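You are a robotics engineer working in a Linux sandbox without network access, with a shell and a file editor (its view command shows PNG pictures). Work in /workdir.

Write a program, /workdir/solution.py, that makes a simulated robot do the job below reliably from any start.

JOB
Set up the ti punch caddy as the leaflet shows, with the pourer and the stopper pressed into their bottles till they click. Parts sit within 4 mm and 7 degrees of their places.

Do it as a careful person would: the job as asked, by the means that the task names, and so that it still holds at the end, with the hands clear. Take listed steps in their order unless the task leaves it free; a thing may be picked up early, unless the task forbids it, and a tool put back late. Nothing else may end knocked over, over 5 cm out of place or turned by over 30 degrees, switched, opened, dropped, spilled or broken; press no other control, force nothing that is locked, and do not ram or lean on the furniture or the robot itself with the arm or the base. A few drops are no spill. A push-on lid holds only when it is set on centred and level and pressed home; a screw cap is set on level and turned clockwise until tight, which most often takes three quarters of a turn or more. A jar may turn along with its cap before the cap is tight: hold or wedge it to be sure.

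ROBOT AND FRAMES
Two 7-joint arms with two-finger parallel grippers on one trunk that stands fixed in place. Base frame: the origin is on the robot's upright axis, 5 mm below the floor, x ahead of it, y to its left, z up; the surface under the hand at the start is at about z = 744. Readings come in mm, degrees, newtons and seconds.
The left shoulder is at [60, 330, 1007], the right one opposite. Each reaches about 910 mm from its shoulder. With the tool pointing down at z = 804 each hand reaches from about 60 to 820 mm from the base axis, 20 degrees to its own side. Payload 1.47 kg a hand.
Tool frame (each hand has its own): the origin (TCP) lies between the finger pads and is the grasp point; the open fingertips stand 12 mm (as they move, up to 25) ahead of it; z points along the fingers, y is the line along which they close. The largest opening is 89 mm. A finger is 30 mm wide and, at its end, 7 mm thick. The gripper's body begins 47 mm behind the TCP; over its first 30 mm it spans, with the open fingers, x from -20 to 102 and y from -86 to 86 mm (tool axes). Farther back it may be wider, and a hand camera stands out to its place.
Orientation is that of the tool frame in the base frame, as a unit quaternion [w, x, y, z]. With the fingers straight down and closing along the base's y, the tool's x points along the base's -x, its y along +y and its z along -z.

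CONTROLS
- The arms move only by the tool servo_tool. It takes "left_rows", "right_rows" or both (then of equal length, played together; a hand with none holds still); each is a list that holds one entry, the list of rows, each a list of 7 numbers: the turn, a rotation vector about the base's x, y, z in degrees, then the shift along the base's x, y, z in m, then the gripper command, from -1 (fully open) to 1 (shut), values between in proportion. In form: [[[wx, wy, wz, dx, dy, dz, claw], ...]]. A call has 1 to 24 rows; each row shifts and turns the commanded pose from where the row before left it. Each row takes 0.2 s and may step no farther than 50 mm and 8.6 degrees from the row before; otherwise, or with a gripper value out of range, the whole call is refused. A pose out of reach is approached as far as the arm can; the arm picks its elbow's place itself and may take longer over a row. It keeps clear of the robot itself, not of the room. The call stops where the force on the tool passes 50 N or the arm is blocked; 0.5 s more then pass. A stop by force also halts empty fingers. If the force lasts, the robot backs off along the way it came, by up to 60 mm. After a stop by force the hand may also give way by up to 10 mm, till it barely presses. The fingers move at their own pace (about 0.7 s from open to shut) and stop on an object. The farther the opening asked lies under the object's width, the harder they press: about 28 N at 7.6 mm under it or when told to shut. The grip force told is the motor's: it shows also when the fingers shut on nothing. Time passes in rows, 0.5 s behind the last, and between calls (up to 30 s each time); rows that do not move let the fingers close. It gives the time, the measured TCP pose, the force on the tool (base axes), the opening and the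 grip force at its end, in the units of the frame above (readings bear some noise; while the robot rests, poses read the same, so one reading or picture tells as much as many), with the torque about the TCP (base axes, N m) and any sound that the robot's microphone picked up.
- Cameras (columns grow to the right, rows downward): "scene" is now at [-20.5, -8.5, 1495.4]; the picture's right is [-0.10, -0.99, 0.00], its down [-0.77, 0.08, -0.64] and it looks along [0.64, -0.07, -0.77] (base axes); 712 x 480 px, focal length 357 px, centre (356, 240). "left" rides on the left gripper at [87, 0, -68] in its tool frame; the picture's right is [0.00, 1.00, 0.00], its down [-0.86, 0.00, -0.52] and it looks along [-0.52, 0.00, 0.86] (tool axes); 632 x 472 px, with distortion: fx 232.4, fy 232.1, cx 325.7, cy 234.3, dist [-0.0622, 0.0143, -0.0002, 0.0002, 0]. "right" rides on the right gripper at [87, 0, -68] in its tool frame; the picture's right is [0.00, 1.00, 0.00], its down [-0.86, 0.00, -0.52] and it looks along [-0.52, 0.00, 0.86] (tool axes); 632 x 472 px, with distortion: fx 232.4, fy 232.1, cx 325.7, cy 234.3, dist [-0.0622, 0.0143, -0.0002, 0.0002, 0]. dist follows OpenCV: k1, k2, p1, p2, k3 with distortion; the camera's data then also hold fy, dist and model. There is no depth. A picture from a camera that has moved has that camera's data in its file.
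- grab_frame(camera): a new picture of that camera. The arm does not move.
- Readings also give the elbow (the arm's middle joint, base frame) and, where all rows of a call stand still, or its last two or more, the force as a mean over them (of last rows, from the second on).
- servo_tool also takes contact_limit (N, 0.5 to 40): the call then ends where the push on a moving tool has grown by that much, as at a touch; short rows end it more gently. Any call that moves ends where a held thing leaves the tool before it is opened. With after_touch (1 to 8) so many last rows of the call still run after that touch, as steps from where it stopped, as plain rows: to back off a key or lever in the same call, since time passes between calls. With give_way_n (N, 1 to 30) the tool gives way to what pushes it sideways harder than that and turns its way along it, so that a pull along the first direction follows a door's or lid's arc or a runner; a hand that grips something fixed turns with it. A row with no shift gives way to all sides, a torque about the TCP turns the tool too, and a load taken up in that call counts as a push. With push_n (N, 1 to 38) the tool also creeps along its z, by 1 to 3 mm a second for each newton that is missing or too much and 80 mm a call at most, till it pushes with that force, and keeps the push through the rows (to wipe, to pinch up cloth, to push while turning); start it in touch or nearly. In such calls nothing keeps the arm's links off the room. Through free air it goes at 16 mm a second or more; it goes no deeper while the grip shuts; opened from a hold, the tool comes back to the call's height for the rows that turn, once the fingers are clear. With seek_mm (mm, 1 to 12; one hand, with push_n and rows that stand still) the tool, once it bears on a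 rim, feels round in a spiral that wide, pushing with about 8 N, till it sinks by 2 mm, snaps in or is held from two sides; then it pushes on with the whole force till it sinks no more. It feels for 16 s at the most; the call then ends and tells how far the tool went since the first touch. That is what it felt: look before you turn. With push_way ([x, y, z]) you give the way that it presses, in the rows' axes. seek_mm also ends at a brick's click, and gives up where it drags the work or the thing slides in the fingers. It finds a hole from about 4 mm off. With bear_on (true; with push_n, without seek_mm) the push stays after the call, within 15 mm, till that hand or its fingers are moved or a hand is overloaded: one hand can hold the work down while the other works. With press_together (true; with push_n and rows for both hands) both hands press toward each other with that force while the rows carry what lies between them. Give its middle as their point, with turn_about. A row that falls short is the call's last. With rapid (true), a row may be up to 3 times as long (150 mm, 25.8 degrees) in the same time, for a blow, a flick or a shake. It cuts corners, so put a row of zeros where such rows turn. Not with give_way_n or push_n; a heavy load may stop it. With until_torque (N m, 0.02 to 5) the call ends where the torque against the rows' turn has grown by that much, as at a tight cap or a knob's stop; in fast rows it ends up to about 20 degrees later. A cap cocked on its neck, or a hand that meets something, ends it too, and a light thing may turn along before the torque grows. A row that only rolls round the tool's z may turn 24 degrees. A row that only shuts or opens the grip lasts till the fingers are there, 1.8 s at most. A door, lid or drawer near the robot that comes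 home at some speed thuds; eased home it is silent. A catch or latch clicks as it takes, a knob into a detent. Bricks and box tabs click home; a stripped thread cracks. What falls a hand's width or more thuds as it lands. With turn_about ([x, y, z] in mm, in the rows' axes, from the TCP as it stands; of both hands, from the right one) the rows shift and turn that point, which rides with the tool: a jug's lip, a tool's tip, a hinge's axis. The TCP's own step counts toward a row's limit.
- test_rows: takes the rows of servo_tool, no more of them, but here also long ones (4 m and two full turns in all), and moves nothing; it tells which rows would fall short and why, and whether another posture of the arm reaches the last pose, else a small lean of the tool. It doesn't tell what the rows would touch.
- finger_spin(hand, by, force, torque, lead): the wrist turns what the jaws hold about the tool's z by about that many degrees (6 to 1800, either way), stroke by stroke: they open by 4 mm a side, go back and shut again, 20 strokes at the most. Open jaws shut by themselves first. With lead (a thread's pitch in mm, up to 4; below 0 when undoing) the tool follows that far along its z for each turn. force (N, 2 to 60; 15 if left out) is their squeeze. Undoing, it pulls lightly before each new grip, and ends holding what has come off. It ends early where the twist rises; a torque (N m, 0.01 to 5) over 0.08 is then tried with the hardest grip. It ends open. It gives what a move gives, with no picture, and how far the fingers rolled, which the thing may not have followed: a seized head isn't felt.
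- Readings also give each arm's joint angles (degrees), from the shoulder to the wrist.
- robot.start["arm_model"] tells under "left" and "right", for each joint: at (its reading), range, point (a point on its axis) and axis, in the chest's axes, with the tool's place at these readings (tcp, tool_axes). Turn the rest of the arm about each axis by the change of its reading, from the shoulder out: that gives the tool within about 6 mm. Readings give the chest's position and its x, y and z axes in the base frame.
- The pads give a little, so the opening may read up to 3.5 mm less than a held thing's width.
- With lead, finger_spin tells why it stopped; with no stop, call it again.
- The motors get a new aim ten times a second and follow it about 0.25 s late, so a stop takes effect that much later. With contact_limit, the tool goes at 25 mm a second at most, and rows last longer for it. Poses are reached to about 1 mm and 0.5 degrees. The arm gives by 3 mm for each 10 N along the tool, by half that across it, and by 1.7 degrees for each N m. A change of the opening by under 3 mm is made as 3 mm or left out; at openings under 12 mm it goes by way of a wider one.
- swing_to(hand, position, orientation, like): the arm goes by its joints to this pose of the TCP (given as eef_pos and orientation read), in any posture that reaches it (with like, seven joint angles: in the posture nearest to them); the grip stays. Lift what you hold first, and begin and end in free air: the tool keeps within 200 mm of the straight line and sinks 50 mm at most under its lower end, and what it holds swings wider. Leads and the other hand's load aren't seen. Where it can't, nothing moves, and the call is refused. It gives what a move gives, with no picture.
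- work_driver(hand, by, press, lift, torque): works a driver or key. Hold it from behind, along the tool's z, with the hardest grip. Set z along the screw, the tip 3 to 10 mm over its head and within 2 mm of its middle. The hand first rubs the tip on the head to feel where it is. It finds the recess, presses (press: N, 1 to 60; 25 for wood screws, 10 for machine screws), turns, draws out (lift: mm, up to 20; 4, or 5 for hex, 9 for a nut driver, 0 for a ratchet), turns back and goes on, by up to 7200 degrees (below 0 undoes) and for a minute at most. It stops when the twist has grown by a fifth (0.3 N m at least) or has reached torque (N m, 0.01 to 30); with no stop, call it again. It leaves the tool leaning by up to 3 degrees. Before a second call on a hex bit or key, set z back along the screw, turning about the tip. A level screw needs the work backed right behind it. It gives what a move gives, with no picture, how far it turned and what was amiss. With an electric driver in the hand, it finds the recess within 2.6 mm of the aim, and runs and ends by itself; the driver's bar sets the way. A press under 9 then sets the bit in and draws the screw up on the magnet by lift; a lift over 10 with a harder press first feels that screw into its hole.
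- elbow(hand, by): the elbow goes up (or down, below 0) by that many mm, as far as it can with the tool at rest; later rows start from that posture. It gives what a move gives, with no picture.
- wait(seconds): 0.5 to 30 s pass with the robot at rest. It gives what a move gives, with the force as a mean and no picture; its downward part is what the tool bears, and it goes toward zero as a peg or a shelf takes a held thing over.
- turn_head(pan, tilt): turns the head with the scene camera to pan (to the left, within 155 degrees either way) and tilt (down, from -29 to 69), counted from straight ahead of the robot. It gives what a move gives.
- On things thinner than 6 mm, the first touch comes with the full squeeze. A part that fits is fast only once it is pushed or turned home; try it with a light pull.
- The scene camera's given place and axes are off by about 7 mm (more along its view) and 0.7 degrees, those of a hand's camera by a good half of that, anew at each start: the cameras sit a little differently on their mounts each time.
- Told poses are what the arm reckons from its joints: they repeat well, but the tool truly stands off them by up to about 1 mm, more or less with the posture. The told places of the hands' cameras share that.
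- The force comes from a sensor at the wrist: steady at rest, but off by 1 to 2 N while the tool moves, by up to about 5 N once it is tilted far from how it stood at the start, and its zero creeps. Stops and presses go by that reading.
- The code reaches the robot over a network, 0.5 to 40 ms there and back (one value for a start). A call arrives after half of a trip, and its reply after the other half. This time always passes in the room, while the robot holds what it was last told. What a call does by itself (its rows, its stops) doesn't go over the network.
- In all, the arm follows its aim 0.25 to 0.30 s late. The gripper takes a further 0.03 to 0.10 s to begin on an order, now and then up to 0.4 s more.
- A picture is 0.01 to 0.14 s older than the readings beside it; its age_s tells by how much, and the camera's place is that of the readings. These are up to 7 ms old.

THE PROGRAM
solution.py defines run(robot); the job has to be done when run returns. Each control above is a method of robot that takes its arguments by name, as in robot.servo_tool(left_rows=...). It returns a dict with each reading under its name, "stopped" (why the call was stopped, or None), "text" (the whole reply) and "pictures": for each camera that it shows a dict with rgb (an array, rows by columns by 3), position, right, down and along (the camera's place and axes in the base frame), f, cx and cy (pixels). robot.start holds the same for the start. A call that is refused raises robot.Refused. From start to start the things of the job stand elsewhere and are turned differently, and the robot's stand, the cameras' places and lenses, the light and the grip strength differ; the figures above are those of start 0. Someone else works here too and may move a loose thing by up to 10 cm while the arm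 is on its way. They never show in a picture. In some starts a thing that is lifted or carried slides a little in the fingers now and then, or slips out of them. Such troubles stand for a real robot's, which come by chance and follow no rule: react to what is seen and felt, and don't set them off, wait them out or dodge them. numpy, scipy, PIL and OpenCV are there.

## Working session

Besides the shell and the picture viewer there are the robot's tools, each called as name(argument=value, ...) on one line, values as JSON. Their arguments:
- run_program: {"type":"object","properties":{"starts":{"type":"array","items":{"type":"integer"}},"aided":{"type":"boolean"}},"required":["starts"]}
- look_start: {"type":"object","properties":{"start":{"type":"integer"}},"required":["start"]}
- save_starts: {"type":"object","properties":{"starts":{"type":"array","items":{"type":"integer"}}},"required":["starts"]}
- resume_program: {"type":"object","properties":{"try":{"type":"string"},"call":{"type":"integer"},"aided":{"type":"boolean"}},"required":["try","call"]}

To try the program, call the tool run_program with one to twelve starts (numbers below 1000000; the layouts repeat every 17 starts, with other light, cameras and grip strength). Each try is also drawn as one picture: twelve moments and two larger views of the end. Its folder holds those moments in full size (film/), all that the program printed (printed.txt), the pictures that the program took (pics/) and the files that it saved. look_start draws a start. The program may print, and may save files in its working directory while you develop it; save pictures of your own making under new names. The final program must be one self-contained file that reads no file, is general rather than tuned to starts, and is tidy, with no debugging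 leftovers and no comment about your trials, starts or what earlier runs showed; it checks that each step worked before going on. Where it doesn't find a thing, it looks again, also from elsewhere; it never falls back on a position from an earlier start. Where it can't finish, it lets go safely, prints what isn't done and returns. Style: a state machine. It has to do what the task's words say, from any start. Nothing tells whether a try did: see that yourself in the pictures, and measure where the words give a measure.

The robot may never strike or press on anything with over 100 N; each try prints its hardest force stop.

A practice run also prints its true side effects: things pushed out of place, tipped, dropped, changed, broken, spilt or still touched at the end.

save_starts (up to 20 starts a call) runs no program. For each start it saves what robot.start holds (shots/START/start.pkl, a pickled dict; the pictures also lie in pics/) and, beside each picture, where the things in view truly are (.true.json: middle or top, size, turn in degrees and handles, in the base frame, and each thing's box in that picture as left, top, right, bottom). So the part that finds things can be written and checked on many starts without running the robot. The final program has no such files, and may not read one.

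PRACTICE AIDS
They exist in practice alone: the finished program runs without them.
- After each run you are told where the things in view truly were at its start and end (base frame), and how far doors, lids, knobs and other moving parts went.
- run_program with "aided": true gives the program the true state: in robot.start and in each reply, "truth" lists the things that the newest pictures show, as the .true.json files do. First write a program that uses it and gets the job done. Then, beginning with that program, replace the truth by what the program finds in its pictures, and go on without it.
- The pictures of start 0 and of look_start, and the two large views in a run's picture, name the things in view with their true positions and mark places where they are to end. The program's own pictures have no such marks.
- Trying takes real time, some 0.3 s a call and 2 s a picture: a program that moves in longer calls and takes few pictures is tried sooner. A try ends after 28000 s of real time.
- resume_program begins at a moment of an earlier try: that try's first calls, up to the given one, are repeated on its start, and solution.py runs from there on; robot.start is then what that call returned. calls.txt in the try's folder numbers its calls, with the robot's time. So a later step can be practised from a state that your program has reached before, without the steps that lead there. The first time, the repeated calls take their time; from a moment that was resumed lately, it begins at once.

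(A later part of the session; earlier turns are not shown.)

run_program(starts=[103,50,102,106,116,201], aided=true)

```text
start 103: the program ran to its end; ended at 735 s after 494 calls; force stops 0; side effects: none; picture: runs/036_start103/film.png
truly, at the start (base frame, mm): punch caddy middle [575.0, 292.0, 766.0], turned -80.0 degrees; small rum bottle middle [909.0, 249.0, 832.0], turned -60.0 degrees; small syrup bottle middle [409.0, 534.0, 810.0], turned 49.0 degrees; serving lime middle [769.0, 552.0, 759.0], turned -174.0 degrees; small punch glass middle [917.0, 353.0, 782.0], turned -176.0 degrees; forked swizzle stick middle [606.0, 541.0, 756.0], turned 168.0 degrees; rum pourer middle [829.0, 106.0, 759.0], turned 48.0 degrees; syrup stopper middle [690.0, 317.0, 759.0], turned 58.0 degrees; leaflet middle [404.0, 237.0, 880.0], turned 97.0 degrees; drying block middle [797.0, 389.0, 762.0], turned 98.0 degrees
truly, at the end (base frame, mm): punch caddy middle [575.0, 292.0, 766.0], turned -80.0 degrees; small rum bottle middle [554.0, 412.0, 846.0], turned -80.0 degrees; small syrup bottle middle [567.0, 338.0, 828.0], turned -80.0 degrees; serving lime middle [580.0, 272.0, 792.0], turned -30.0 degrees; small punch glass middle [917.0, 353.0, 782.0], turned -176.0 degrees; forked swizzle stick middle [606.0, 541.0, 756.0], turned 168.0 degrees; rum pourer middle [554.0, 413.0, 953.0], turned -81.0 degrees; syrup stopper middle [567.0, 338.0, 890.0], turned -69.0 degrees; leaflet middle [404.0, 237.0, 880.0], turned 97.0 degrees
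plan: no way found to set the glass
plan: no way found to set the glass
Not done: the glass is not set; the stick is not set.
time 735 calls 494 pics 93 cpu 166

start 50: the program ran to its end; ended at 938 s after 621 calls; force stops 0; side effects: none; picture: runs/036_start50/film.png
truly, at the start (base frame, mm): punch caddy middle [649.0, 314.0, 760.0], turned -68.0 degrees; small rum bottle middle [638.0, -34.0, 826.0], turned -132.0 degrees; small syrup bottle middle [701.0, 90.0, 803.0], turned 15.0 degrees; serving lime middle [844.0, 245.0, 753.0], turned 6.0 degrees; small punch glass middle [774.0, -246.0, 776.0], turned 171.0 degrees; forked swizzle stick middle [703.0, -137.0, 749.0], turned 155.0 degrees; rum pourer middle [743.0, 15.0, 753.0], turned -55.0 degrees; syrup stopper middle [923.0, -148.0, 753.0], turned -109.0 degrees; leaflet middle [445.0, 58.0, 873.0], turned 95.0 degrees; drying block middle [833.0, 67.0, 756.0], turned 96.0 degrees
truly, at the end (base frame, mm): punch caddy middle [649.0, 314.0, 760.0], turned -68.0 degrees; small rum bottle middle [603.0, 427.0, 840.0], turned -69.0 degrees; small syrup bottle middle [631.0, 358.0, 821.0], turned -65.0 degrees; serving lime middle [657.0, 295.0, 786.0], turned 179.0 degrees; small punch glass middle [683.0, 231.0, 800.0], turned -123.0 degrees; forked swizzle stick middle [703.0, 180.0, 846.0], turned 76.0 degrees; rum pourer middle [603.0, 428.0, 947.0], turned -68.0 degrees; syrup stopper middle [631.0, 358.0, 883.0], turned -89.0 degrees; leaflet middle [445.0, 58.0, 873.0], turned 95.0 degrees
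inspect: no camera gets a view of the lime
inspect: no camera gets a view of the lime
survey: the left arm has no free way
survey: the left arm has no free way
survey: the left arm has no free way
survey: the left arm has no free way
survey: the left arm has no free way
survey: the left arm has no free way
survey: the left arm has no free way
survey: the left arm has no free way
survey: the left arm has no free way
survey: the left arm has no free way
survey: the left arm has no free way
survey: the left arm has no free way
survey: the left arm has no free way
survey: the left arm has no free way
Not done: the pourer is not set; the lime is not set.
time 938 calls 621 pics 109 cpu 188

start 102: the program ran to its end; ended at 706 s after 513 calls; force stops 0; side effects: none; picture: runs/036_start102/film.png
truly, at the start (base frame, mm): punch caddy middle [635.0, 257.0, 768.0], turned -82.0 degrees; small rum bottle middle [726.0, 35.0, 834.0], turned 84.0 degrees; small syrup bottle middle [743.0, -349.0, 811.0], turned 85.0 degrees; serving lime middle [459.0, -286.0, 761.0], turned 174.0 degrees; small punch glass middle [426.0, 87.0, 784.0], turned -135.0 degrees; forked swizzle stick middle [633.0, -396.0, 757.0], turned 77.0 degrees; rum pourer middle [632.0, -189.0, 761.0], turned 176.0 degrees; syrup stopper middle [787.0, -282.0, 761.0], turned -145.0 degrees
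truly, at the end (base frame, mm): punch caddy middle [635.0, 257.0, 768.0], turned -82.0 degrees; small rum bottle middle [617.0, 378.0, 848.0], turned -83.0 degrees; small syrup bottle middle [627.0, 304.0, 829.0], turned -83.0 degrees; serving lime middle [638.0, 235.0, 794.0], turned 18.0 degrees; small punch glass middle [647.0, 169.0, 808.0], turned -121.0 degrees; forked swizzle stick middle [658.0, 116.0, 854.0], turned 62.0 degrees; rum pourer middle [617.0, 378.0, 955.0], turned -81.0 degrees; syrup stopper middle [627.0, 304.0, 891.0], turned 162.0 degrees
The caddy is set up.
time 706 calls 513 pics 84 cpu 87

start 106: the program ran to its end; ended at 532 s after 422 calls; force stops 0; side effects: none; picture: runs/036_start106/film.png
truly, at the start (base frame, mm): punch caddy middle [737.0, 133.0, 749.0], turned -81.0 degrees; small rum bottle middle [479.0, 209.0, 815.0], turned 113.0 degrees; small syrup bottle middle [846.0, -127.0, 792.0], turned -90.0 degrees; serving lime middle [571.0, -98.0, 742.0], turned -67.0 degrees; small punch glass middle [547.0, 367.0, 765.0], turned -75.0 degrees; forked swizzle stick middle [445.0, 57.0, 739.0], turned -93.0 degrees; rum pourer middle [632.0, 239.0, 742.0], turned -158.0 degrees; syrup stopper middle [747.0, -162.0, 742.0], turned -127.0 degrees; drying block middle [548.0, 62.0, 745.0], turned -87.0 degrees
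truly, at the end (base frame, mm): punch caddy middle [737.0, 133.0, 749.0], turned -81.0 degrees; small rum bottle middle [718.0, 253.0, 829.0], turned -81.0 degrees; small syrup bottle middle [730.0, 180.0, 810.0], turned -82.0 degrees; serving lime middle [741.0, 113.0, 775.0], turned -91.0 degrees; small punch glass middle [750.0, 44.0, 789.0], turned -94.0 degrees; forked swizzle stick middle [761.0, -10.0, 835.0], turned -10.0 degrees; rum pourer middle [718.0, 253.0, 936.0], turned -84.0 degrees; syrup stopper middle [730.0, 180.0, 873.0], turned 172.0 degrees
The caddy is set up.
time 532 calls 422 pics 72 cpu 70

start 116: the program ran to its end; ended at 882 s after 636 calls; force stops 0; side effects: none; picture: runs/036_start116/film.png
truly, at the start (base frame, mm): punch caddy middle [709.0, -40.0, 753.0], turned -96.0 degrees; small rum bottle middle [816.0, -119.0, 819.0], turned 109.0 degrees; small syrup bottle middle [588.0, -250.0, 797.0], turned 175.0 degrees; serving lime middle [650.0, -431.0, 747.0], turned 10.0 degrees; small punch glass middle [555.0, 170.0, 770.0], turned -70.0 degrees; forked swizzle stick middle [635.0, -314.0, 743.0], turned -28.0 degrees; rum pourer middle [756.0, 235.0, 747.0], turned 44.0 degrees; syrup stopper middle [521.0, 9.0, 746.0], turned 17.0 degrees; drying block middle [567.0, 8.0, 749.0], turned -116.0 degrees
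truly, at the end (base frame, mm): punch caddy middle [709.0, -40.0, 753.0], turned -96.0 degrees; small rum bottle middle [722.0, 81.0, 833.0], turned -97.0 degrees; small syrup bottle middle [715.0, 8.0, 815.0], turned -92.0 degrees; serving lime middle [707.0, -60.0, 780.0], turned -60.0 degrees; small punch glass middle [698.0, -129.0, 794.0], turned -99.0 degrees; forked swizzle stick middle [693.0, -184.0, 839.0], turned -166.0 degrees; rum pourer middle [722.0, 82.0, 940.0], turned -96.0 degrees; syrup stopper middle [715.0, 8.0, 877.0], turned 164.0 degrees
carry: the right arm did not arrive (stopped (right hand): the held thing left the tool; the commanded pose is now the measured one)
carry: the right arm did not arrive (stopped in row 9 (right hand): the held thing left the tool; the commanded pose is now the measured one)
The caddy is set up.
time 882 calls 636 pics 115 cpu 143

start 201: the program ran to its end; ended at 734 s after 519 calls; force stops 0; side effects: none; picture: runs/036_start201/film.png
truly, at the start (base frame, mm): punch caddy middle [709.0, -40.0, 765.0], turned -96.0 degrees; small rum bottle middle [816.0, -119.0, 831.0], turned 109.0 degrees; small syrup bottle middle [588.0, -250.0, 809.0], turned 175.0 degrees; serving lime middle [650.0, -431.0, 758.0], turned 10.0 degrees; small punch glass middle [555.0, 170.0, 781.0], turned -70.0 degrees; forked swizzle stick middle [635.0, -314.0, 755.0], turned -28.0 degrees; rum pourer middle [756.0, 235.0, 759.0], turned 44.0 degrees; syrup stopper middle [521.0, 9.0, 758.0], turned 17.0 degrees; drying block middle [567.0, 8.0, 761.0], turned -116.0 degrees
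truly, at the end (base frame, mm): punch caddy middle [709.0, -40.0, 765.0], turned -96.0 degrees; small rum bottle middle [723.0, 82.0, 845.0], turned -96.0 degrees; small syrup bottle middle [714.0, 8.0, 827.0], turned -94.0 degrees; serving lime middle [708.0, -60.0, 791.0], turned -15.0 degrees; small punch glass middle [699.0, -128.0, 805.0], turned -94.0 degrees; forked swizzle stick middle [695.0, -184.0, 851.0], turned 49.0 degrees; rum pourer middle [723.0, 82.0, 952.0], turned -94.0 degrees; syrup stopper middle [714.0, 8.0, 889.0], turned 160.0 degrees
The caddy is set up.
time 734 calls 519 pics 85 cpu 112
```

```bash
cd /workdir && cat src/60_plan.py
```

```text
# ---------------------------------------------------------------- planning

HIGH = 1110         # the height from which the hands look over the table
PARK = (420, 380, 0, 35)
STANDOFF = 55       # the hand comes and goes this far along its fingers
HOVER = 27          # a carried part starts and ends this far above what it rests in
SAG = 18            # by which it may slide down in the fingers on its way
PLAY = 8            # the least by which the jaws open wider than what they take
LINK_SOLIDS = {2: np.array([cylinder(55, (-200, 0)), box((0, 105), (-80, 80), (-55, 55))]),
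               4: np.array([cylinder(48, (-340, -120)), box((-45, 45), (-75, 75), (-120, 45))]),
               5: np.array([box((-116, 44), (-50, 50), (-53, 72))])}
HAND_MARGINS = np.array([1.8] * 4 + [5] * 9)


def clearance(frame, solids, cloud, table):
    """How far each solid, fixed in the frame, stays from the cloud and the table (up to 45 mm)."""
    centre, half, rounding = solids[:, :3], solids[:, 3:6], solids[:, 6]
    local = (cloud - frame[:3, 3]) @ frame[:3, :3]
    near = ((local > (centre - half).min(0) - 45) & (local < (centre + half).max(0) + 45)).all(1)
    up = np.abs(frame[2, :3])
    lowest = apply(frame, centre)[:, 2] - half @ up + rounding * (up[0] + up[1] - np.hypot(*up[:2]))
    return np.minimum(gap(solids, local[near]).min(0, initial=45), lowest - table)


def backed(T, distance=STANDOFF):
    return T @ shift(z=-distance)


def spun(pose, angle):
    """The pose turned about the upright through its origin."""
    return nudged(pose, np.r_[0, 0, 0, 0, 0, angle])


def righting(part, pose, target):
    """Poses that turn a part about the middle of its seat, till it stands like the target."""
    way, pivot = difference(pose, target) * (0, 0, 0, 1, 1, 1), shift(z=part.depth / 2)
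    return [nudged(pose @ pivot, step) @ inv(pivot)
            for step in line(0 * way, way, 3 + int(np.linalg.norm(way) / 5))]


@dataclass
class Transfer:
    """One way to take a part and set it down elsewhere."""
    cost: float
    name: str
    arm: "Arm"
    grasp: np.ndarray               # the tool's pose in the part's frame
    width: float
    source: np.ndarray
    target: np.ndarray = None
    sequels: tuple = ()             # transfers that could take the part on from a resting place
    posture: np.ndarray = None      # from which the hand goes in

    @property
    def blind(self):
        """Whether it takes a bottle by the belly, where the camera is too near to measure it."""
        return bool(PARTS[self.name].belly) and self.width == PARTS[self.name].belly[0]


class Space:
    """The free room around the things, for one arm."""

    def __init__(self, scene, arm, without=()):
        self.arm, self.kin, self.table = arm, arm.kinematics, scene.table
        clouds = [apply(thing.pose, thing.kind.shape.cloud) for thing in scene.others(*without)]
        self.cloud = np.vstack(clouds + [arm.other.parked_cloud])

    def hand_room(self, T, width):
        return (clearance(T, gripper(width), self.cloud, self.table) - HAND_MARGINS).min()

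    def opening(self, T, width):
        """How wide the jaws may open around a part."""
        return width + next((play for play in (2 * PLAY, 1.5 * PLAY)
                             if self.hand_room(shift(z=2) @ T, width + play) > 0.5), PLAY)

    def arm_room(self, q):
        F = self.kin.frames(q)
        links = [clearance(F[k], solids, self.cloud, self.table - 8).min() for k, solids in LINK_SOLIDS.items()]
        return min(min(links) - 12, F[4, 0, 3] - 150)

    def room(self, q, width, load=None):
        """The room left at a posture; load is the carried shape and its pose in the tool frame."""
        T = self.kin.tool(q)
        rooms = [self.hand_room(T, width), self.arm_room(q)]
        for sag in (0, SAG) if load else ():
            pose = shift(z=-sag) @ T @ load[1]
            rooms.append(clearance(pose, load[0].solids, self.cloud, self.table - sag).min())
        return min(rooms)

    def posture(self, poses, near=None):
        """A free posture at the first pose from which the tool can go on through the others."""
        Q, awkward = self.kin.postures(poses[min(1, len(poses) - 1)])
        if near is not None:
            awkward = awkward + np.abs(Q - near).max(1) / 100
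        for q in Q[np.argsort(awkward)[:40:8]]:
            chain = [q]
            for T in poses:
                q = self.kin.settle(q, T)
                if q is None or np.abs(q - chain[-1]).max() > 45 or self.arm_room(q) < 0:
                    break
                chain.append(q)
            else:
                return chain[1]
        return None

    def passable(self, a, b, width, load, need, most_lean):
        """Whether a swing by the joints from a to b is short, straight and free enough."""
        if np.abs(b - a).max() > 100:
            return False
        ends = self.kin.tool(np.array([a, b]))[:, :3, 3]
        count = 3 + int(np.linalg.norm(ends[1] - ends[0]) / 15 + np.abs(b - a).max() / 6)
        Q = line(a, b, count)
        T, straight = self.kin.tool(Q), line(*ends, count)
        stray, sag = (140, 45) if ends[:, 2].min() > HIGH - 30 else (60, 25)
        if np.abs(T[:, :3, 3] - straight).max() > stray or T[:, 2, 3].min() < ends[:, 2].min() - sag:
            return False
        if load and lean(T @ load[1]).max() > most_lean:
            return False
        return all(self.room(q, width, load) >= need(p) for q, p in zip(Q, T[:, :3, 3]))

    def route(self, start, goal, width, load=None, margin=None):
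        """Postures to swing through from start to goal, as low as keeps the margin; or None."""
        ends = self.kin.tool(np.array([start, goal]))
        rooms = np.array([self.room(q, width, load) for q in (start, goal)])
        most_lean = lean(ends @ load[1]).max() + 10 if load else 180
        margin = margin or (16 if load else 30)
        if rooms[1] < -1:
            return None

        def need(position):
            away = np.linalg.norm(ends[:, :3, 3] - position, axis=1)
            return min(margin, (rooms - 3 + 0.15 * np.maximum(away - 40, 0)).min())

        low, high = np.sort(ends[:, 2, 3])
        heights = [low] + [high + rise for rise in (0, 40, 90, 150, 220, 300, 380)]
        for height, pull in itertools.product(heights, (0, 0.6, 1.3)):
            legs = [self.rise(q, height, pull) for q in (start, goal)]
            middle = None not in legs and self.cross(legs[0][-1], legs[1][-1], load, most_lean < 25)
            if not middle:
                continue
            stops, path = legs[0][1:] + middle + legs[1][-2::-1], [start]
            while stops:
                reach = next((k for k in reversed(range(len(stops)))
                              if self.passable(path[-1], stops[k], width, load, need, most_lean)), None)
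                if reach is None:
                    break
                path, stops = path + [stops[reach]], stops[reach + 1:]
            else:
                return path[1:]
        return None

    def visitable(self, posture, width):
        """Whether the arm has a way to the posture, and from there back to where it parks."""
        return bool(self.route(self.arm.joints, posture, width, margin=10)
                    and self.route(posture, self.arm.parked, width, margin=10))

    def rise(self, q, height, pull):
        """Postures that take the tool up to a height, drawing it toward the shoulder by `pull`."""
        T, chain = self.kin.tool(q), [q]
        way = UP + pull * unit((self.kin.shoulder - T[:3, 3]) * (1, 1, 0))
        climb = max(height - T[2, 3], 0)
        for distance in np.linspace(0, climb, int(climb / 80 + 1.95))[1:]:
            chain.append(self.kin.settle(chain[-1], shift(*way * distance) @ T))
            if chain[-1] is None:
                return None
        return chain

    def cross(self, a, b, load, upright):
        """Postures from a to b that keep the TCP on a straight line, and a load upright if asked."""
        ends, chain = self.kin.tool(np.array([a, b]))[:, :3, 3], []
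        count = 3 + int(np.abs(b - a).max() / 30)
        for q, position in list(zip(line(a, b, count), line(*ends, count)))[1:-1]:
            T = self.kin.tool(q)
            axis = (T @ load[1])[:3, 2] if upright else UP
            tilt = unit(np.cross(axis, UP)) * np.degrees(np.arccos(np.clip(axis[2], -1, 1)))
            fixed = self.kin.settle(q, nudged(T, np.r_[position - T[:3, 3], tilt]))
            chain.append(q if fixed is None else fixed)
        return chain + [b]


class Planner:
    """Finds the next transfer that brings a part to its seat, or nearer to it."""

    def __init__(self, scene, arms, name, spurned=(), without=()):
        self.scene, self.name, self.part, self.spurned = scene, name, PARTS[name], spurned
        self.pose, self.kind = scene.things[name].pose, KINDS[name]
        self.spaces = {arm: Space(scene, arm, [name, *without]) for arm in arms}
        self.known = {}

    def holds(self, pose):
        """Each way to hold the part as it rests at that pose: cost, grasp and width."""
        local = pose[0, :3] if abs(pose[2, 2]) > 0.8 else -pose[2, :3]
        spins = turn("z", heading(local) + np.arange(0, 360, 15))
        part, seated = self.part, self.scene.seated(self.name, pose)
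        width, holds = part.belly if part.belly and lean(pose) > 45 else (part.width, part.holds)
        for tilt, height, from_tip, from_side in part.twists if part.twists and seated else holds:
            for side in (1, -1) if tilt else (1,):
                grasps = (spins @ shift(z=height) @ pointing(0, side * tilt)
                          @ shift(side * (15 - from_side), 0, from_tip - fingertip(width)))
                for grasp, (_, roll, rise) in zip(grasps, (pose @ grasps)[:, 2, :3]):
                    if rise < 0.1 and abs(roll) < 0.3 and self.fits(grasp, width):
                        yield 1.5 * (1 + rise) + 10 * abs(roll), grasp, width

    def pinches(self):
        pads = (8, 0), (6, 8), (6, -8), (3.5, 0), (4, 11.5), (4, -11.5), (2.5, 12.5)
        for (height, width, skew), flip, tilt, (from_tip, aside) in itertools.product(
                self.part.pinches, (0, 180), (*range(-30, 46, 15), 54, 58, 62), pads):
            for azimuth in {heading(self.pose[:, 2]) + flip + side * skew for side in (1, -1)}:
                grasp = (inv(self.pose) @ shift(*apply(self.pose, height * UP)) @ pointing(azimuth, tilt)
                         @ shift(aside, 0, from_tip - fingertip(width)))
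                if self.fits(grasp, width):
                    yield 3 - from_tip / 4 + abs(aside) / 12 + bool(skew % 90), grasp, width

    def fits(self, grasp, width):
        return (clearance(grasp, gripper(width + PLAY), self.kind.shape.cloud, -FAR) > HAND_MARGINS).all()

    def access(self, arm, T, width):
        """The cost of having that hand at T; infinite where it cannot be."""
        key = arm, width, (T[:3] * (40, 40, 40, 1) + 0.37).astype(int).tobytes()
            space, self.known[key] = self.spaces[arm], np.inf
            near = np.linalg.norm(backed(T, 247)[:3, 3] - arm.kinematics.shoulder) < 730
            if near and space.hand_room(T, width + PLAY) > 0:
                cramped = max(8 - space.hand_room(shift(z=8) @ T, width + 2 * PLAY), 0) / 4
                Q, awkward = arm.kinematics.postures(T)
                free = (awkward[k] for k in np.argsort(awkward)[:40:8] if space.arm_room(Q[k]) > 0)
                self.known[key] = next(free, np.inf) + cramped

    def takes(self, pose, grips):
        """The grips that a hand can get on the part at that pose, cheapest first."""
        return cheapest(Transfer(cost + self.access(arm, pose @ grasp, width), self.name, arm, grasp, width, pose)
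                        for (cost, grasp, width), arm in itertools.product(grips, self.spaces))

    def first_takes(self, rough):
        takes = self.takes(self.pose, [*self.holds(self.pose),
                                       *(self.pinches() if rough and abs(self.pose[2, 2]) < 0.5 else ())])
        for take, T in itertools.product(takes, self.spurned):
            take.cost += 2 * (np.abs(difference(T, self.pose @ take.grasp)).max() < 12)
        return cheapest(takes)

    def transfers(self, takes, targets):
        """Each take with each target, given with the cost of what is left to do from there."""
        return cheapest(replace(t, target=target, cost=t.cost + rest + self.access(t.arm, target @ t.grasp, t.width))
                        for t in takes for target, rest in targets)

    def resting_places(self):
        """Poses on bare stretches of the table where the part can wait for another grip."""
        rests = [rest for rest in self.kind.rests if abs(lean(rest) - lean(self.kind.rests[0])) < 9]
        rest = self.kind.resting(max(rests, key=lambda rest: dot(rest[2, :3], self.pose[2, :3])))
        spots = grid(((400, 760), (-400, 400)), 20)
        room = np.minimum(self.scene.room(spots, self.name), self.scene.inset(spots) - 30)
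        room -= np.linalg.norm(apply(rest, self.kind.shape.cloud)[:, :2], axis=1).max()
        merit = np.minimum(room, 70) - 0.12 * np.linalg.norm(spots - (520, 0), axis=1)
        places = []
        while len(places) < 8 * 24 and (room > 15).any():
            spot = spots[np.where(room > 15, merit, -np.inf).argmax()]
            room[np.linalg.norm(spots - spot, axis=1) < 130] = 0
            places += list(shift(*spot, self.scene.table) @ turn("z", np.arange(0, 360, 15)) @ rest)
        return places

    def detours(self, takes, stops, goals):
        """Transfers to those of the stops from which a second transfer reaches a goal."""
        holds, found = list(self.holds(stops[0])) if stops else [], []
        seconds = [self.transfers(self.takes(stop, holds)[:60], goals) for stop in stops]
        for sequels in sorted(filter(None, seconds), key=lambda ranked: ranked[0].cost):
            rest = sequels[0].cost + 3
            if len(found) < 40 or takes[0].cost + rest < found[0].cost:
                firsts = self.transfers(takes[:60], [(sequels[0].source, rest)])[:3]
                found = cheapest(found + [replace(first, sequels=sequels[:20:5]) for first in firsts])
        return found

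    def proven(self, transfer):
        """Whether the arm has a way through the whole transfer."""
        space, grasp, width = self.spaces[transfer.arm], transfer.grasp, transfer.width
        take, leave = transfer.source @ grasp, transfer.target @ grasp
        if any(space.hand_room(backed(T, d), width + PLAY) < 0 for T in (take, leave) for d in (18, 36, STANDOFF)):
            return False
        if self.scene.seated(self.name):
            turning = [pose @ grasp for pose in righting(self.part, self.pose, transfer.target)]
            transfer.posture = space.posture([backed(take), *turning, backed(leave)])
            return (transfer.posture is not None and all(space.hand_room(T, width + 5) > 0 for T in turning)
                    and space.visitable(transfer.posture, width + 2 * PLAY))
        lifted, above = (self.scene.hover(self.name, pose) @ grasp for pose in (transfer.source, transfer.target))
        transfer.posture = space.posture([backed(take), take, lifted])
        start = None if transfer.posture is None else space.kin.settle(transfer.posture, lifted)
        goal, load = space.posture([above, leave, backed(leave)], start), (self.kind.shape, inv(grasp))
        return (all(q is not None and space.room(q, width, load) > 0 for q in (start, goal))
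                and space.route(start, goal, width, load) is not None
                and space.visitable(transfer.posture, width + 2 * PLAY)
                and (not transfer.sequels or any(map(self.proven, transfer.sequels))))

    def first_proven(self, ranked):
        return next(filter(self.proven, ranked[:15] + ranked[15::1 + len(ranked) // 25]), None)

    def toward_seat(self):
        seat, period = self.scene.seat(self.name), self.part.period or 15
        seated = self.scene.seated(self.name)
        worst = max(abs(self.scene.misturn(self.name)) - 20, 0) if seated else 180
        offs = {angle: abs(wrap(angle, period)) for angle in range(0, 360, 18 if period % 15 else 15)}
        goals = [(spun(seat, angle), off and 2 + off / 30) for angle, off in offs.items() if off <= worst]
        direct = self.transfers(self.first_takes(rough=False), goals)
        best = self.first_proven([t for t in direct if t.cost < 9 or seated])
        takes = [] if best or seated else self.first_takes(rough=True)
        if takes:
            best = self.first_proven(cheapest(direct + self.detours(takes, self.resting_places(), goals)))
        return best

    def aside(self):
        """A transfer that takes the part out of another's way."""
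        places = [(T, 0) for T in self.resting_places() if np.linalg.norm(T[:2, 3] - self.pose[:2, 3]) > 120]
        return self.first_proven(self.transfers(self.first_takes(rough=True)[:30], places))


def cheapest(transfers):
    return sorted((t for t in transfers if np.isfinite(t.cost)), key=lambda t: t.cost)


def plan(scene, arms, name, spurned):
    """The next transfer for the part; where it is hemmed in, one for the loose part in its way."""
    transfer = Planner(scene, arms, name, spurned).toward_seat()
    for other in PARTS:
        if transfer is None and other != name and not scene.seated(other):
            if Planner(scene, arms, name, without=[other]).toward_seat():
                transfer = Planner(scene, arms, other, spurned).aside()
    return transfer


def viewpoint(scene, arms, busy, name, views):
    """An arm and a posture from which a seated part shows from a new side."""
    pose, options = scene.things[name].pose, []
    height, distance, elevation, bearings, _ = SIGHTS[name]
    middle = apply(pose, height * UP)
    for bearing, scale, arm, swerve, tilt in itertools.product(
            AROUND, (1, 1.5), arms, range(-75, 76, 25), range(0, 81, 20)):
        way = apply(turn("z", heading(pose[:, 0]) + bearing) @ turn("y", -elevation), (1, 0, 0))
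        eye = middle + scale * distance * way
        T = pointing(heading(eye - arm.kinematics.shoulder) + swerve, tilt)
        camera = T @ scene.cameras[arm.hand].mount
        T[:3, 3] = eye - camera[:3, 3]
        x, y, z = -way @ camera[:3, :3]
        if abs(x) < 0.7 * z and -0.5 * z < y < 0.05 * z:
            Q, awkward = arm.kinematics.postures(T)
            known = max(dot(way, unit(view.pose[:3, 3] - middle)) for view in views)
            cost = ((awkward + np.abs(Q - arm.joints).max(1) / 60).min(initial=np.inf) + 2 * (arm is not busy)
                    + 200 * max(known - 0.75, 0) ** 2 + np.abs(wrap(np.subtract(bearings, bearing))).min() / 8
                    + 10 * scale)
            options.append((cost, arm, T, eye))
    spaces = {arm: Space(scene, arm) for arm in arms}
    screens = {arm: cKDTree(Space(scene, arm, [name, PARTS[name].base]).cloud) for arm in arms}
    for _, arm, T, eye in sorted(options, key=lambda option: option[0]):
        space = spaces[arm]
        if (screens[arm].query(line(middle, eye, 20))[0].min() > 18
                and min(space.hand_room(T, width) for width in (0, arm.width)) > 14):
            posture = space.posture([T], arm.joints)
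            if posture is not None and space.visitable(posture, arm.width):
                return arm, posture
    raise Trouble(f"no camera gets a view of the {name}")


def pressing(scene, arms, name):
    """How to press a plug with the fingertips: arm, posture, the tool's pose at the touch, opening."""
    part, pose, options = PARTS[name], scene.things[name].pose, []
    cloud = KINDS[name].shape.cloud
    spout = apply(pose, cloud[cloud[:, 2] > part.cap + 3])
    opening = 12 if len(spout) else 0
    for arm, azimuth, tilt in itertools.product(arms, range(0, 360, 15), (0, 15, 30, 45, 60, 75)):
        T = (shift(*apply(pose, part.cap * UP)) @ pointing(heading(pose[:, 0]) + azimuth, tilt)
             @ shift(12 * bool(tilt), 0, -fingertip(opening)))
        if all(clearance(backed(T, d), gripper(opening), spout, -FAR).min() > 1.5 for d in (0, 15, 30)):
            lever = np.linalg.norm((T[:3, 3] - arm.kinematics.shoulder)[:2])
            options.append((arm.kinematics.postures(T)[1].min(initial=np.inf) + tilt / 15 + lever / 25, arm, T))
    for _, arm, T in sorted(options, key=lambda option: option[0]):
        space = Space(scene, arm, [name, part.base])
        if all(space.hand_room(backed(T, d), opening) > 4 for d in (0, 30, 60)):
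            posture = space.posture([backed(T, 60), T])
            if posture is not None and Space(scene, arm).visitable(posture, opening):
                return arm, posture, T, opening
    raise Trouble(f"no hand can press the {name}")
```

```bash
cd /workdir && ./N 50 "no camera" 25 6 1 | cut -c1-190; echo ------; ./N 50 "no free way" 14 3 1 | cut -c1-190
```

```text
[532 808s] servo l [10.7 1.4 39.1] p [412.9 363.3 824.8] f [-0.4 -0.2 -0.1] w 67.2 g 0 
[534 809s] PLAN lime
[534 809s] plan lime left cost 0.9 w 51 -180/-15 > 142/-15 [401.6 360.3 739.9] [655.2 295.4 773.5]
[534 809s] REACH lime
[535 812s] swing l 4.0 p [414.7 360.4 821.2] f [-0.1 -0.6 -0.1] w 67.2 g 0 
[537 813s] GRASP lime
[538 814s] servo l [ -5.8 0. -19.7] p [408.7 360.2 801.3] f [-0.6 -0.6 -0.1] w 67.2 g 0 
[539 816s] servo l [ -9.1 0. -33.8] c4 p [399.3 360.1 766.7] f [-0.4 -0.4 -0.2] w 67.2 g 0 
[540 818s] servo l [0. 0. 0.] p [399.0 360.3 767.1] f [-0.7 -0.4 0.4] w 48.4 g 7 
[540 818s] LIFT lime
[541 819s] servo l [-0.9 -0.1 26.4] p [398.4 360.1 793.9] f [-0.2 -0.3 -0.6] w 48.4 g 7 
[543 820s] CARRY lime
[544 824s] swing l 2.0 p [525.7 329.3 982.2] f [-0.6 -0.7 -0.5] w 48.4 g 7 
[545 826s] swing l 1.0 p [653.0 297.2 981.6] f [-0.3 -0.8 -0.4] w 48.4 g 7 
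[546 827s] swing l 1.0 p [653.4 298.1 831.8] f [-0.2 -0.5 -0.5] w 48.4 g 6 
[546 827s] INSERT lime
[549 830s] servo l [ -0.1 -2.7 -20.4] p [653.1 295.1 811.7] f [-0.4 -0.6 -0.1] w 48.4 g 6 
[550 832s] servo l [ 0. 0. -13.5] c3 p [653.8 294.4 804.8] f [-0.5 -0.6 0.5] w 48.4 g 7 TOUCH
[551 838s] servo l [0. 0. 0.] {'seek_mm': 3} p [651.9 302.0 804.6] f [-0.5 0.8 2.1] w 48.4 g 7 the left tool went since the first touch=[-1.8 7.8 -0.1
[552 839s] servo l [ 0.9 -3.8 0.5] p [652.8 296.9 804.8] f [-0.8 -0.6 1.4] w 48.4 g 6 
[552 839s] RELEASE lime
[553 840s] servo l [0. 0. 0.] p [652.8 296.9 804.8] f [-0.5 -0.5 0.2] w 66.8 g 0 
[554 841s] servo l [ 2.9 -3.8 14.2] p [655.5 292.9 818.6] f [-0.3 -0.5 -0.1] w 66.8 g 0 
[555 842s] servo l [ 7.6 -8. 38. ] p [663.3 284.4 856.1] f [-0.4 -0.8 -0.2] w 66.8 g 0 
[555 842s] INSPECT lime
[557 843s] PRINT inspect: no camera gets a view of the lime
[557 843s] RECOVER lime
[557 843s] SURVEY lime
[558 845s] swing l 1.0 p [659.7 430.7 1110.2] f [1.0 0.1 0.4] w 66.8 g 0 
[559 846s] servo l [0. 0. 0.] p [660.2 430.1 1110.3] f [1.4 -0.1 0.6] w 88.8 g 0 
[562 848s] swing l 3.0 p [729.9 129.9 1110.0] f [1.7 -0.4 1.2] w 88.8 g 0 
[565 851s] swing l 1.0 p [469.6 120.0 1110.1] f [0.4 0.7 0.4] w 88.8 g 0 
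------
[597 887s] test every row is in reach
[598 889s] servo l [ -6. -36.3 0.3] p [553.0 440.8 905.3] f [1.5 0.1 0.6] w 88.8 g 0 
[599 891s] swing l 1.0 p [552.6 440.7 905.3] f [1.5 0.3 0.7] w 88.8 g 0 
[600 891s] test every row is in reach
[601 893s] servo l [ -4.8 -24.4 -0.4] p [547.1 416.2 905.5] f [1.7 -0.7 0.5] w 88.8 g 0 
[602 895s] swing l 3.0 p [547.9 416.1 905.0] f [1.8 0.0 0.5] w 88.8 g 0 
[603 895s] test every row is in reach
[604 896s] servo l [ -2.1 -11.9 -0.2] p [545.9 404.1 904.9] f [2.2 -0.1 0.7] w 88.8 g 0 
[605 897s] swing l 4.0 p [546.3 403.7 904.5] f [2.0 0.0 0.5] w 88.8 g 0 
[607 898s] CHOOSE pourer
[607 898s] INSPECT lime
[609 902s] PRINT inspect: no camera gets a view of the lime
[609 902s] RECOVER lime
[609 902s] SURVEY lime
[609 902s] PRINT survey: the left arm has no free way
[609 902s] RECOVER lime
[609 902s] SURVEY lime
[609 902s] PRINT survey: the left arm has no free way
```

View /workdir/runs/036_start103/film.png

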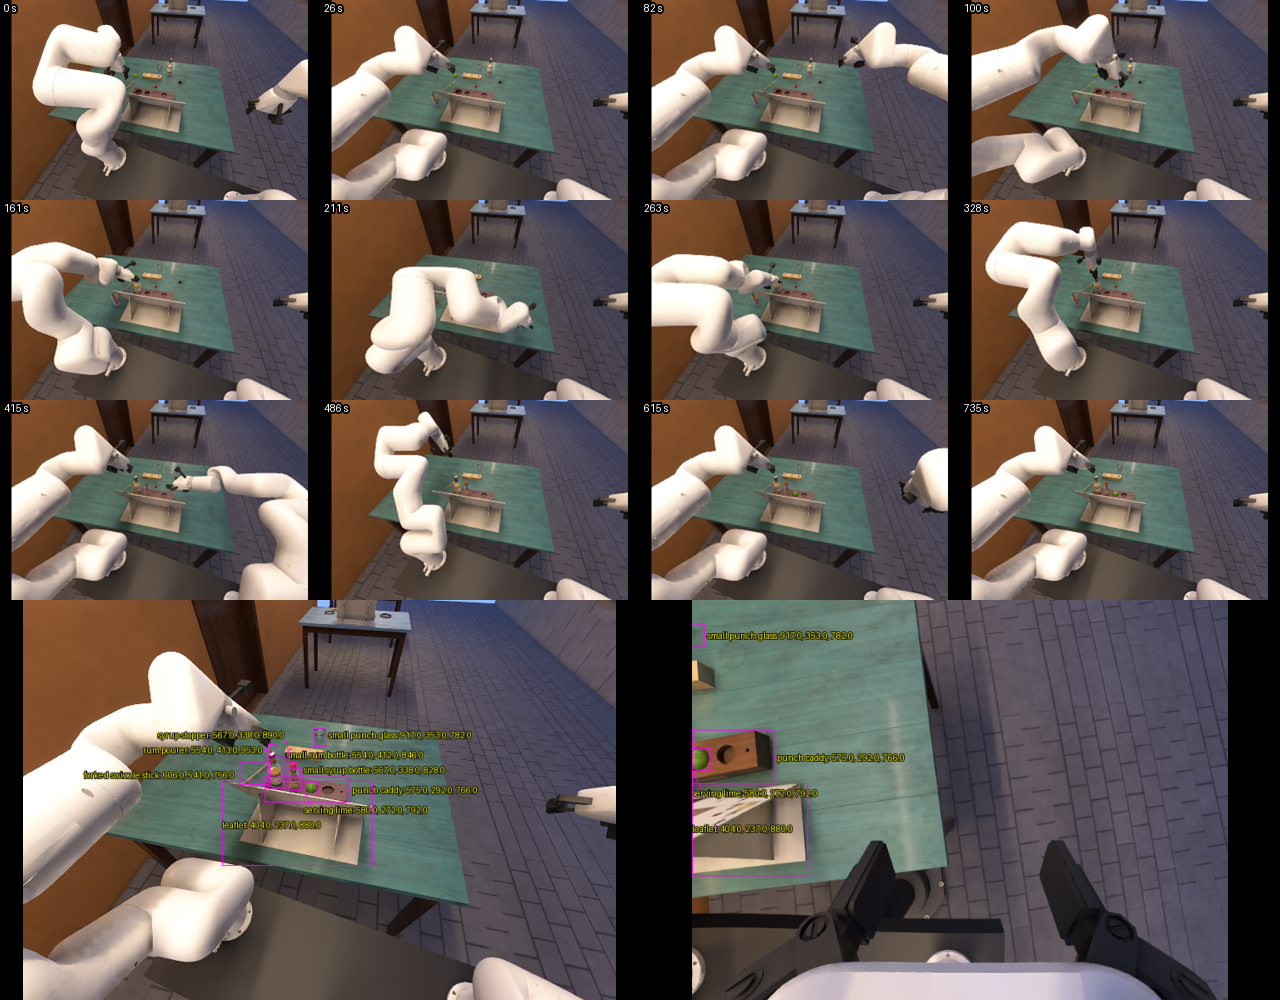

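```bash
cd /workdir && ./L 50 "^\[[0-9]+ [0-9]+s\] ([A-Z]+ |  plan)" 400 | cut -c1-150 | awk 'NR>55' | tr '\n' '|' | cut -c1-4500; echo; ./L 50 "fit .* lime" 60 | cut -c1-170
```

```text
[34 42s] fit 28 lime [7 8 9] d [ 1.7 1.4 -0. 0. -0. -0. ] met 1.00 ev 0.97 E [-0.3 -0.8 -1.2] yaw 138 tilt 0/0
[34 42s] find lime True {}
[34 42s] fit 29 stopper [7 8 9] d [ 1.4 -2.7 -0. -0. 0. -1.5] met 0.87 ev 0.78 E [-0.5 -1.3 -1.4] yaw -0 tilt 90/90
[34 42s] find stopper True {}
[34 42s] fit 30 pourer [7 8 9] d [-4. -0.5 -0. 0. -0. 1.2] met 0.80 ev 0.78 E [ 0. -0.2 -1.5] yaw -0 tilt 90/90
[34 42s] fit 31 pourer [7 8 9] d [-3.6 -1.3 -0. 0. 0. 3. ] met 0.67 ev 0.75 E [-0.3 0.1 -1.4] yaw 177 tilt 90/90
[34 42s] find pourer True {}
[34 42s] fit 32 stick [7 8 9] d [ 0. -0.2 -0. 0. 0. -0.1] met 0.86 ev 0.94 E [0.1 0.5 0.7] yaw -0 tilt 87/87
[34 42s] fit 33 stick [7 8 9] d [-0.4 1.2 0. 0. 0. 0.7] met 0.80 ev 0.89 E [ 0.1 0.8 -0.4] yaw 86 tilt 87/87
[34 42s] find stick True {}
[34 42s] fit 34 glass [7 8 9] d [-0.1 0.2 -0. -0. -0. -0. ] met 0.82 ev 0.82 E [-0.1 -0.2 -1.2] yaw -7 tilt 0/0
[34 42s] find glass True {}
[34 42s] CHOOSE None
[34 42s] PLAN rum
[34 42s] plan rum left cost 0.0 w 24.6 -45/0 > 18/0 [637.9 -34.3 739.8] [604. 426.4 753.7]
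[34 42s] REACH rum
[35 63s] servo l [0. 0. 0.] p [420.0 380.5 1110.0] f [1.1 0.2 0.2] w 40.8 g 0 
[36 65s] swing l 1.0 p [594.1 48.7 993.6] f [-0.1 0.3 0.1] w 40.8 g 0 
[37 67s] swing l 3.0 p [637.8 -34.4 965.1] f [0.3 0.2 -0.4] w 40.8 g 0 
[39 68s] fit 35 rum [10] d [-0.5 -0.9 0. -0. 0. 0. ] met 0.90 ev 0.70 E [-0.6 -1.2 -1.2] yaw 1 tilt 0/0
[39 68s] fit 36 rum [10] d [-0.5 -0.9 0. -0. 0. 0. ] met 0.90 ev 0.70 E [-0.6 -1.2 -1.2] yaw 1 tilt 0/0
[39 68s] GRASP rum
[40 69s] servo l [ -0.4 -0.8 -19.9] p [637.1 -34.6 945.4] f [-0.2 -0.2 -0.3] w 40.8 g 0 
[41 71s] servo l [ -0. -0. -35.] c4 p [637.9 -35.0 910.7] f [-0.1 0.0 -0.1] w 40.8 g 0 
[42 72s] servo l [0. 0. 0.] p [637.8 -35.1 910.5] f [-0.2 -0.2 -0.1] w 24.8 g 28 
[42 72s] LIFT rum
[43 74s] servo l [ 0.4 0.1 27.3] p [637.8 -35.3 937.3] f [-0.2 0.1 -3.7] w 24.8 g 28 
[45 75s] fit 37 rum [11] d [ 0.3 0.1 0. 0. -0.1 0. ] met 0.92 ev 0.79 E [-1.7 -1.4 -1.4] yaw 1 tilt 0/0
[45 75s] CARRY rum
[46 78s] swing l 3.0 p [592.8 133.6 1014.8] f [-0.1 0.0 -3.4] w 24.8 g 28 
[47 79s] swing l 1.0 p [604.3 425.4 975.8] f [0.0 -0.3 -3.8] w 24.8 g 28 
[47 79s] INSERT rum
[49 80s] fit 38 rum [12] d [ 0.2 0.4 -0.4 0. 0. -0. ] met 0.94 ev 0.82 E [ 0. -1.2 -1.1] yaw 1 tilt 0/0
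[49 80s] fit 39 caddy [12] d [-1.9 -1.6 0.2 -0. -0. -0. ] met 0.95 ev 0.68 E [-1.9 -1.7 -1.1] yaw -0 tilt 0/0
[50 82s] servo l [ -1.7 -0.4 -21.3] p [602.5 425.9 954.3] f [-0.3 -0.2 -3.7] w 24.8 g 28 
[51 86s] servo l [ 0. 0. -32.5] c3 p [603.0 425.9 924.2] f [0.0 -0.2 -2.3] w 24.8 g 28 TOUCH
[51 86s] RELEASE rum
[52 87s] servo l [0. 0. 0.] p [603.0 425.9 924.2] f [-0.1 0.0 0.2] w 40.4 g 0 
[53 88s] servo l [-0.1 0. 15. ] p [603.0 426.3 939.1] f [-0.1 0.1 -0.2] w 40.4 g 0 
[54 89s] servo l [-0.2 0.4 39.9] p [602.1 426.3 979.5] f [0.0 -0.2 -0.1] w 40.4 g 0 
[54 89s] INSPECT rum
[57 90s] test every row is in reach
[58 94s] servo l [-162.8 15.4 -0.5] p [438.9 441.0 979.2] f [1.3 -0.4 0.6] w 40.4 g 0 
[59 96s] swing l 1.0 p [439.8 441.9 978.5] f [1.7 -0.6 0.3] w 40.4 g 0 
[60 96s] test every row is in reach
[61 99s] servo l [ 73.4 68.9 -127.8] p [513.0 511.0 850.8] f [2.1 0.3 0.6] w 40.4 g 0 
[63 100s] fit 40 rum [13 14] d [ 0.9 0.9 0.1 0. 0.1 -0. ] met 0.97 ev 0.66 E [ 0.1 -1.2 -1. ] yaw 2 tilt 0/0
[63 100s] fit 41 rum [13] d [-0.5 0.2 0. 0.1 0.1 -0. ] met 0.95 ev 0.63 E [-0.1 -1.1 -0.9] yaw 2 tilt 0/0
[63 100s] fit 42 rum [14] d [ 0.5 0. 0. -0. -0.1 0. ] met 0.99 ev 0.65 E [ 0.5 -1.1 -0.9] yaw 2 tilt 0/0
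[63 100s] label rum True misturn -1.1 E [ 0.1 -1.2 -1. ] yaw 1 tilt 0/0
[63 100s] CHOOSE rum
[63 100s] PLAN pourer
[63 100s] plan pourer left cost 9.0 w 6.4 35/30 > -45/30 [761.2 26.7 752.4] [763.5 -83.5 752.4]
[63 100s] REACH pourer
[64 111s] servo l [0. 0. 0.] p [513.0 510.5 850.9] f [2.1 0.2 0.6] w 22.4 g 0 
[65 111s] test every row is in reach
[66 115s] servo l [ -47.7 -120.8 150.4] p [464.6 390.3 1001.9] f [1.9 0.3 0.5] w 22.4 g 0 
[67 116s] swing l 3.0 p [465.4 389.9 1001.5] f [2.2 -0.5 0.5] w 22.4 g 0 
[68 118s] swing l 6.0 p [572.4 126.9 1001.2] f [1.3 -0.4 0.4] w 22.4 g 0 
[69 120s] swing l 1.0 p [704.8 -12.0 818.1] f [1.0 -0.8 0.5] w 22.4 g 0 
```

```bash
cd /workdir && cat src/70_arm.py
```

```text
# -------------------------------------------------------------------- arms

OPEN = 89.0


class Trouble(Exception):
    """A step did not work."""


class Arm:
    """One arm with its hand and camera, and its latest readings."""

    def __init__(self, robot, hand, scene):
        self.robot, self.hand, self.scene = robot, hand, scene
        self.side = 1 if hand == "left" else -1
        self.kinematics = Kinematics(robot.start["arm_model"][hand], robot.start["chest position"])
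        self.reply = robot.start
        self.aim, self.opening = self.pose, OPEN        # as last commanded
        self.other = None

    def reading(self, name):
        return np.array(self.reply[f"{self.hand}_{name}"], float)

    @property
    def pose(self):
        T = shift(*self.reading("eef_pos"))
        T[:3, :3] = Rotation.from_quat(np.roll(self.reading("orientation"), -1)).as_matrix()
        return T

    @property
    def joints(self):
        return self.reading("joint angles")

    @property
    def width(self):
        return float(self.reading("gripper_width"))

    @property
    def gripping(self):
        return self.width > 3 and self.reading("gripper_force") > 2

    @cached_property
    def parked(self):
        """The posture in which the arm waits while the other one works."""
        return self.lookout(*PARK)

    @cached_property
    def parked_cloud(self):
        F = self.kinematics.frames(self.parked)
        return np.vstack([apply(F[k], grid(zip(s[:3] - s[3:6], s[:3] + s[3:6]), 45))
                          for k, solids in {**LINK_SOLIDS, 7: gripper(OPEN)}.items() for s in solids])

    def look(self):
        self.reply = self.robot.wait(seconds=0.5)
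        picture = self.robot.grab_frame(camera=self.hand)["pictures"][self.hand]
        return View(picture, self.scene.cameras[self.hand], self.reading("eef_pos"), self.width)

    def rows(self, steps):
        claw = 1 - 2 * self.opening / OPEN
        rows = [[*map(float, s[3:]), *(float(d) / 1000 for d in s[:3]), claw] for s in steps]
        return {f"{self.hand}_rows": [rows]}

    def reaches(self, poses):
        steps = [difference(a, b) for a, b in zip((self.aim, *poses), poses)]
        return "every row is in reach" in self.robot.test_rows(**self.rows(steps))["text"]

    def step(self, steps, **options):
        """Plays steps of shift and turn; false if something stopped them."""
        for k in range(0, len(steps), 24):
            self.reply = self.robot.servo_tool(**self.rows(steps[k:k + 24]), **options)
            if self.reply["stopped"]:
                self.aim = self.pose
                return False
        self.aim = reduce(nudged, steps, self.aim)
        return True

    def move(self, *poses, pace=15, **options):
        """Goes straight through the poses, by `pace` mm a row."""
        steps = []
        for a, b in zip((self.aim, *poses), poses):
            way = difference(a, b)
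            count = 1 + int(max(np.linalg.norm(way[:3]) / pace, np.linalg.norm(way[3:]) / 6))
            steps += [way / count] * count
        return self.step(steps, **options)

    def jaws(self, opening):
        opening = float(np.clip(opening, 0, OPEN))
        if opening != self.opening:
            self.opening = opening
            self.step(np.zeros((2, 6)))

    def grip(self, width, gently):
        """Shuts the jaws on a thing of that width, or closes them in steps till they just press."""
        for opening in np.arange(width - 5, width - 12, -3) if gently else (0,):
            self.jaws(opening)
            if self.reading("gripper_force") > 5:
                break

    def feel_home(self):
        """Rubs the held part about till it sinks into a recess too shallow to tell by the height."""
        start = self.pose
        self.step(np.zeros((2, 6)), push_n=3, seek_mm=3, push_way=[0, 0, -1])
        self.aim = self.pose
        self.move(shift(*(start - self.pose)[:2, 3] / 2, 0.5) @ self.pose)

    def push_till_click(self):
        """Pushes straight down, ever harder, while keeping the tool from straying; true at a click."""
        rest, spot, force = self.reading("ft_force"), self.pose[:3, 3], np.zeros(3)
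        while force[2] < MOST_PUSH - 2 and self.pose[2, 3] > spot[2] - 14:
            lag = (self.aim - self.pose)[:3, 3]
            way = 0.3 * force + 0.7 * (spot - self.pose[:3, 3])
            way[2] = -np.clip((MOST_PUSH - force[2]) / 3, 1, 4)
            if lag[2] < -MOST_LAG:
                way = lag * min(MOST_PUSH / max(force[2], 1) - 1, 1)
            free = self.step([np.r_[way, 0, 0, 0]])
            if any(sound in str(self.reply.get("heard")) for sound in ("snap", "click")):
                return True
            if not free:
                break
            force = self.reading("ft_force") - rest
        return False

    def swing(self, posture):
        """Goes to a posture by the joints; false where that is refused."""
        T = self.kinematics.tool(posture)
        quaternion = np.roll(Rotation.from_matrix(T[:3, :3]).as_quat(), 1)
        try:
            self.reply = self.robot.swing_to(hand=self.hand, position=T[:3, 3].tolist(),
                                             orientation=quaternion.tolist(), like=posture.tolist())
        except self.robot.Refused:
            return False
        self.aim = self.pose
        return True

    def assume(self, posture):
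        """Goes to a posture; by rows where the wrist is to bend up, as a swing may flip it there."""
        count = 2 + int(np.abs(posture - self.joints).max() / 10)
        way = self.kinematics.tool(line(self.joints, posture, min(count, 24))[1:])
        if (posture[5] < 5 and self.reaches(way)) or not self.swing(posture):
            if self.move(*way, pace=25) and self.astray(posture, 12):
                self.swing(posture)
        if self.reply["stopped"] or np.abs(difference(self.pose, way[-1])).max() > 6:
            self.aim = self.pose
            raise Trouble(f"the {self.hand} arm did not arrive ({self.reply['stopped']})")

    def travel(self, posture, opening=None, held=None):
        """Goes to a posture by a free route, with that opening or with the named part in the hand."""
        space = Space(self.scene, self, [held])
        if opening is not None:
            if min(space.hand_room(self.pose, w) for w in np.linspace(self.width, opening, 4)[1:].round()) < 0:
                self.park()
            self.jaws(opening)
        load = held and (KINDS[held].shape, inv(self.pose) @ self.scene.things[held].pose)
        for tries_left in (2, 1, 0):
            routes = (space.route(self.joints, posture, self.width, load, margin) for margin in (None, 9, 2))
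            route = next(filter(None, routes), None)
            if route is None:
                raise Trouble(f"the {self.hand} arm has no free way")
            for stop in route:
                self.assume(stop)
                if held:
                    self.scene.things[held].pose = self.pose @ load[1]
                if tries_left and self.astray(stop) and not np.allclose(stop, posture):
                    break
            else:
                return

    def astray(self, posture, limit=120):
        """Whether a link of the arm stands far from where the posture has it."""
        return np.ptp(self.kinematics.frames([posture, self.joints])[..., :3, 3], axis=0).max() > limit

    def lookout(self, x, y, azimuth, tilt):
        """The posture for a pose high over the table; y and azimuth count toward the arm's own side."""
        Q, awkward = self.kinematics.postures(shift(x, self.side * y, HIGH) @ pointing(self.side * azimuth, tilt))
        return Q[awkward.argmin()]

    def park(self):
        if np.abs(difference(self.pose, self.kinematics.tool(self.parked))).max() > 6 or self.astray(self.parked):
            self.travel(self.parked)
```

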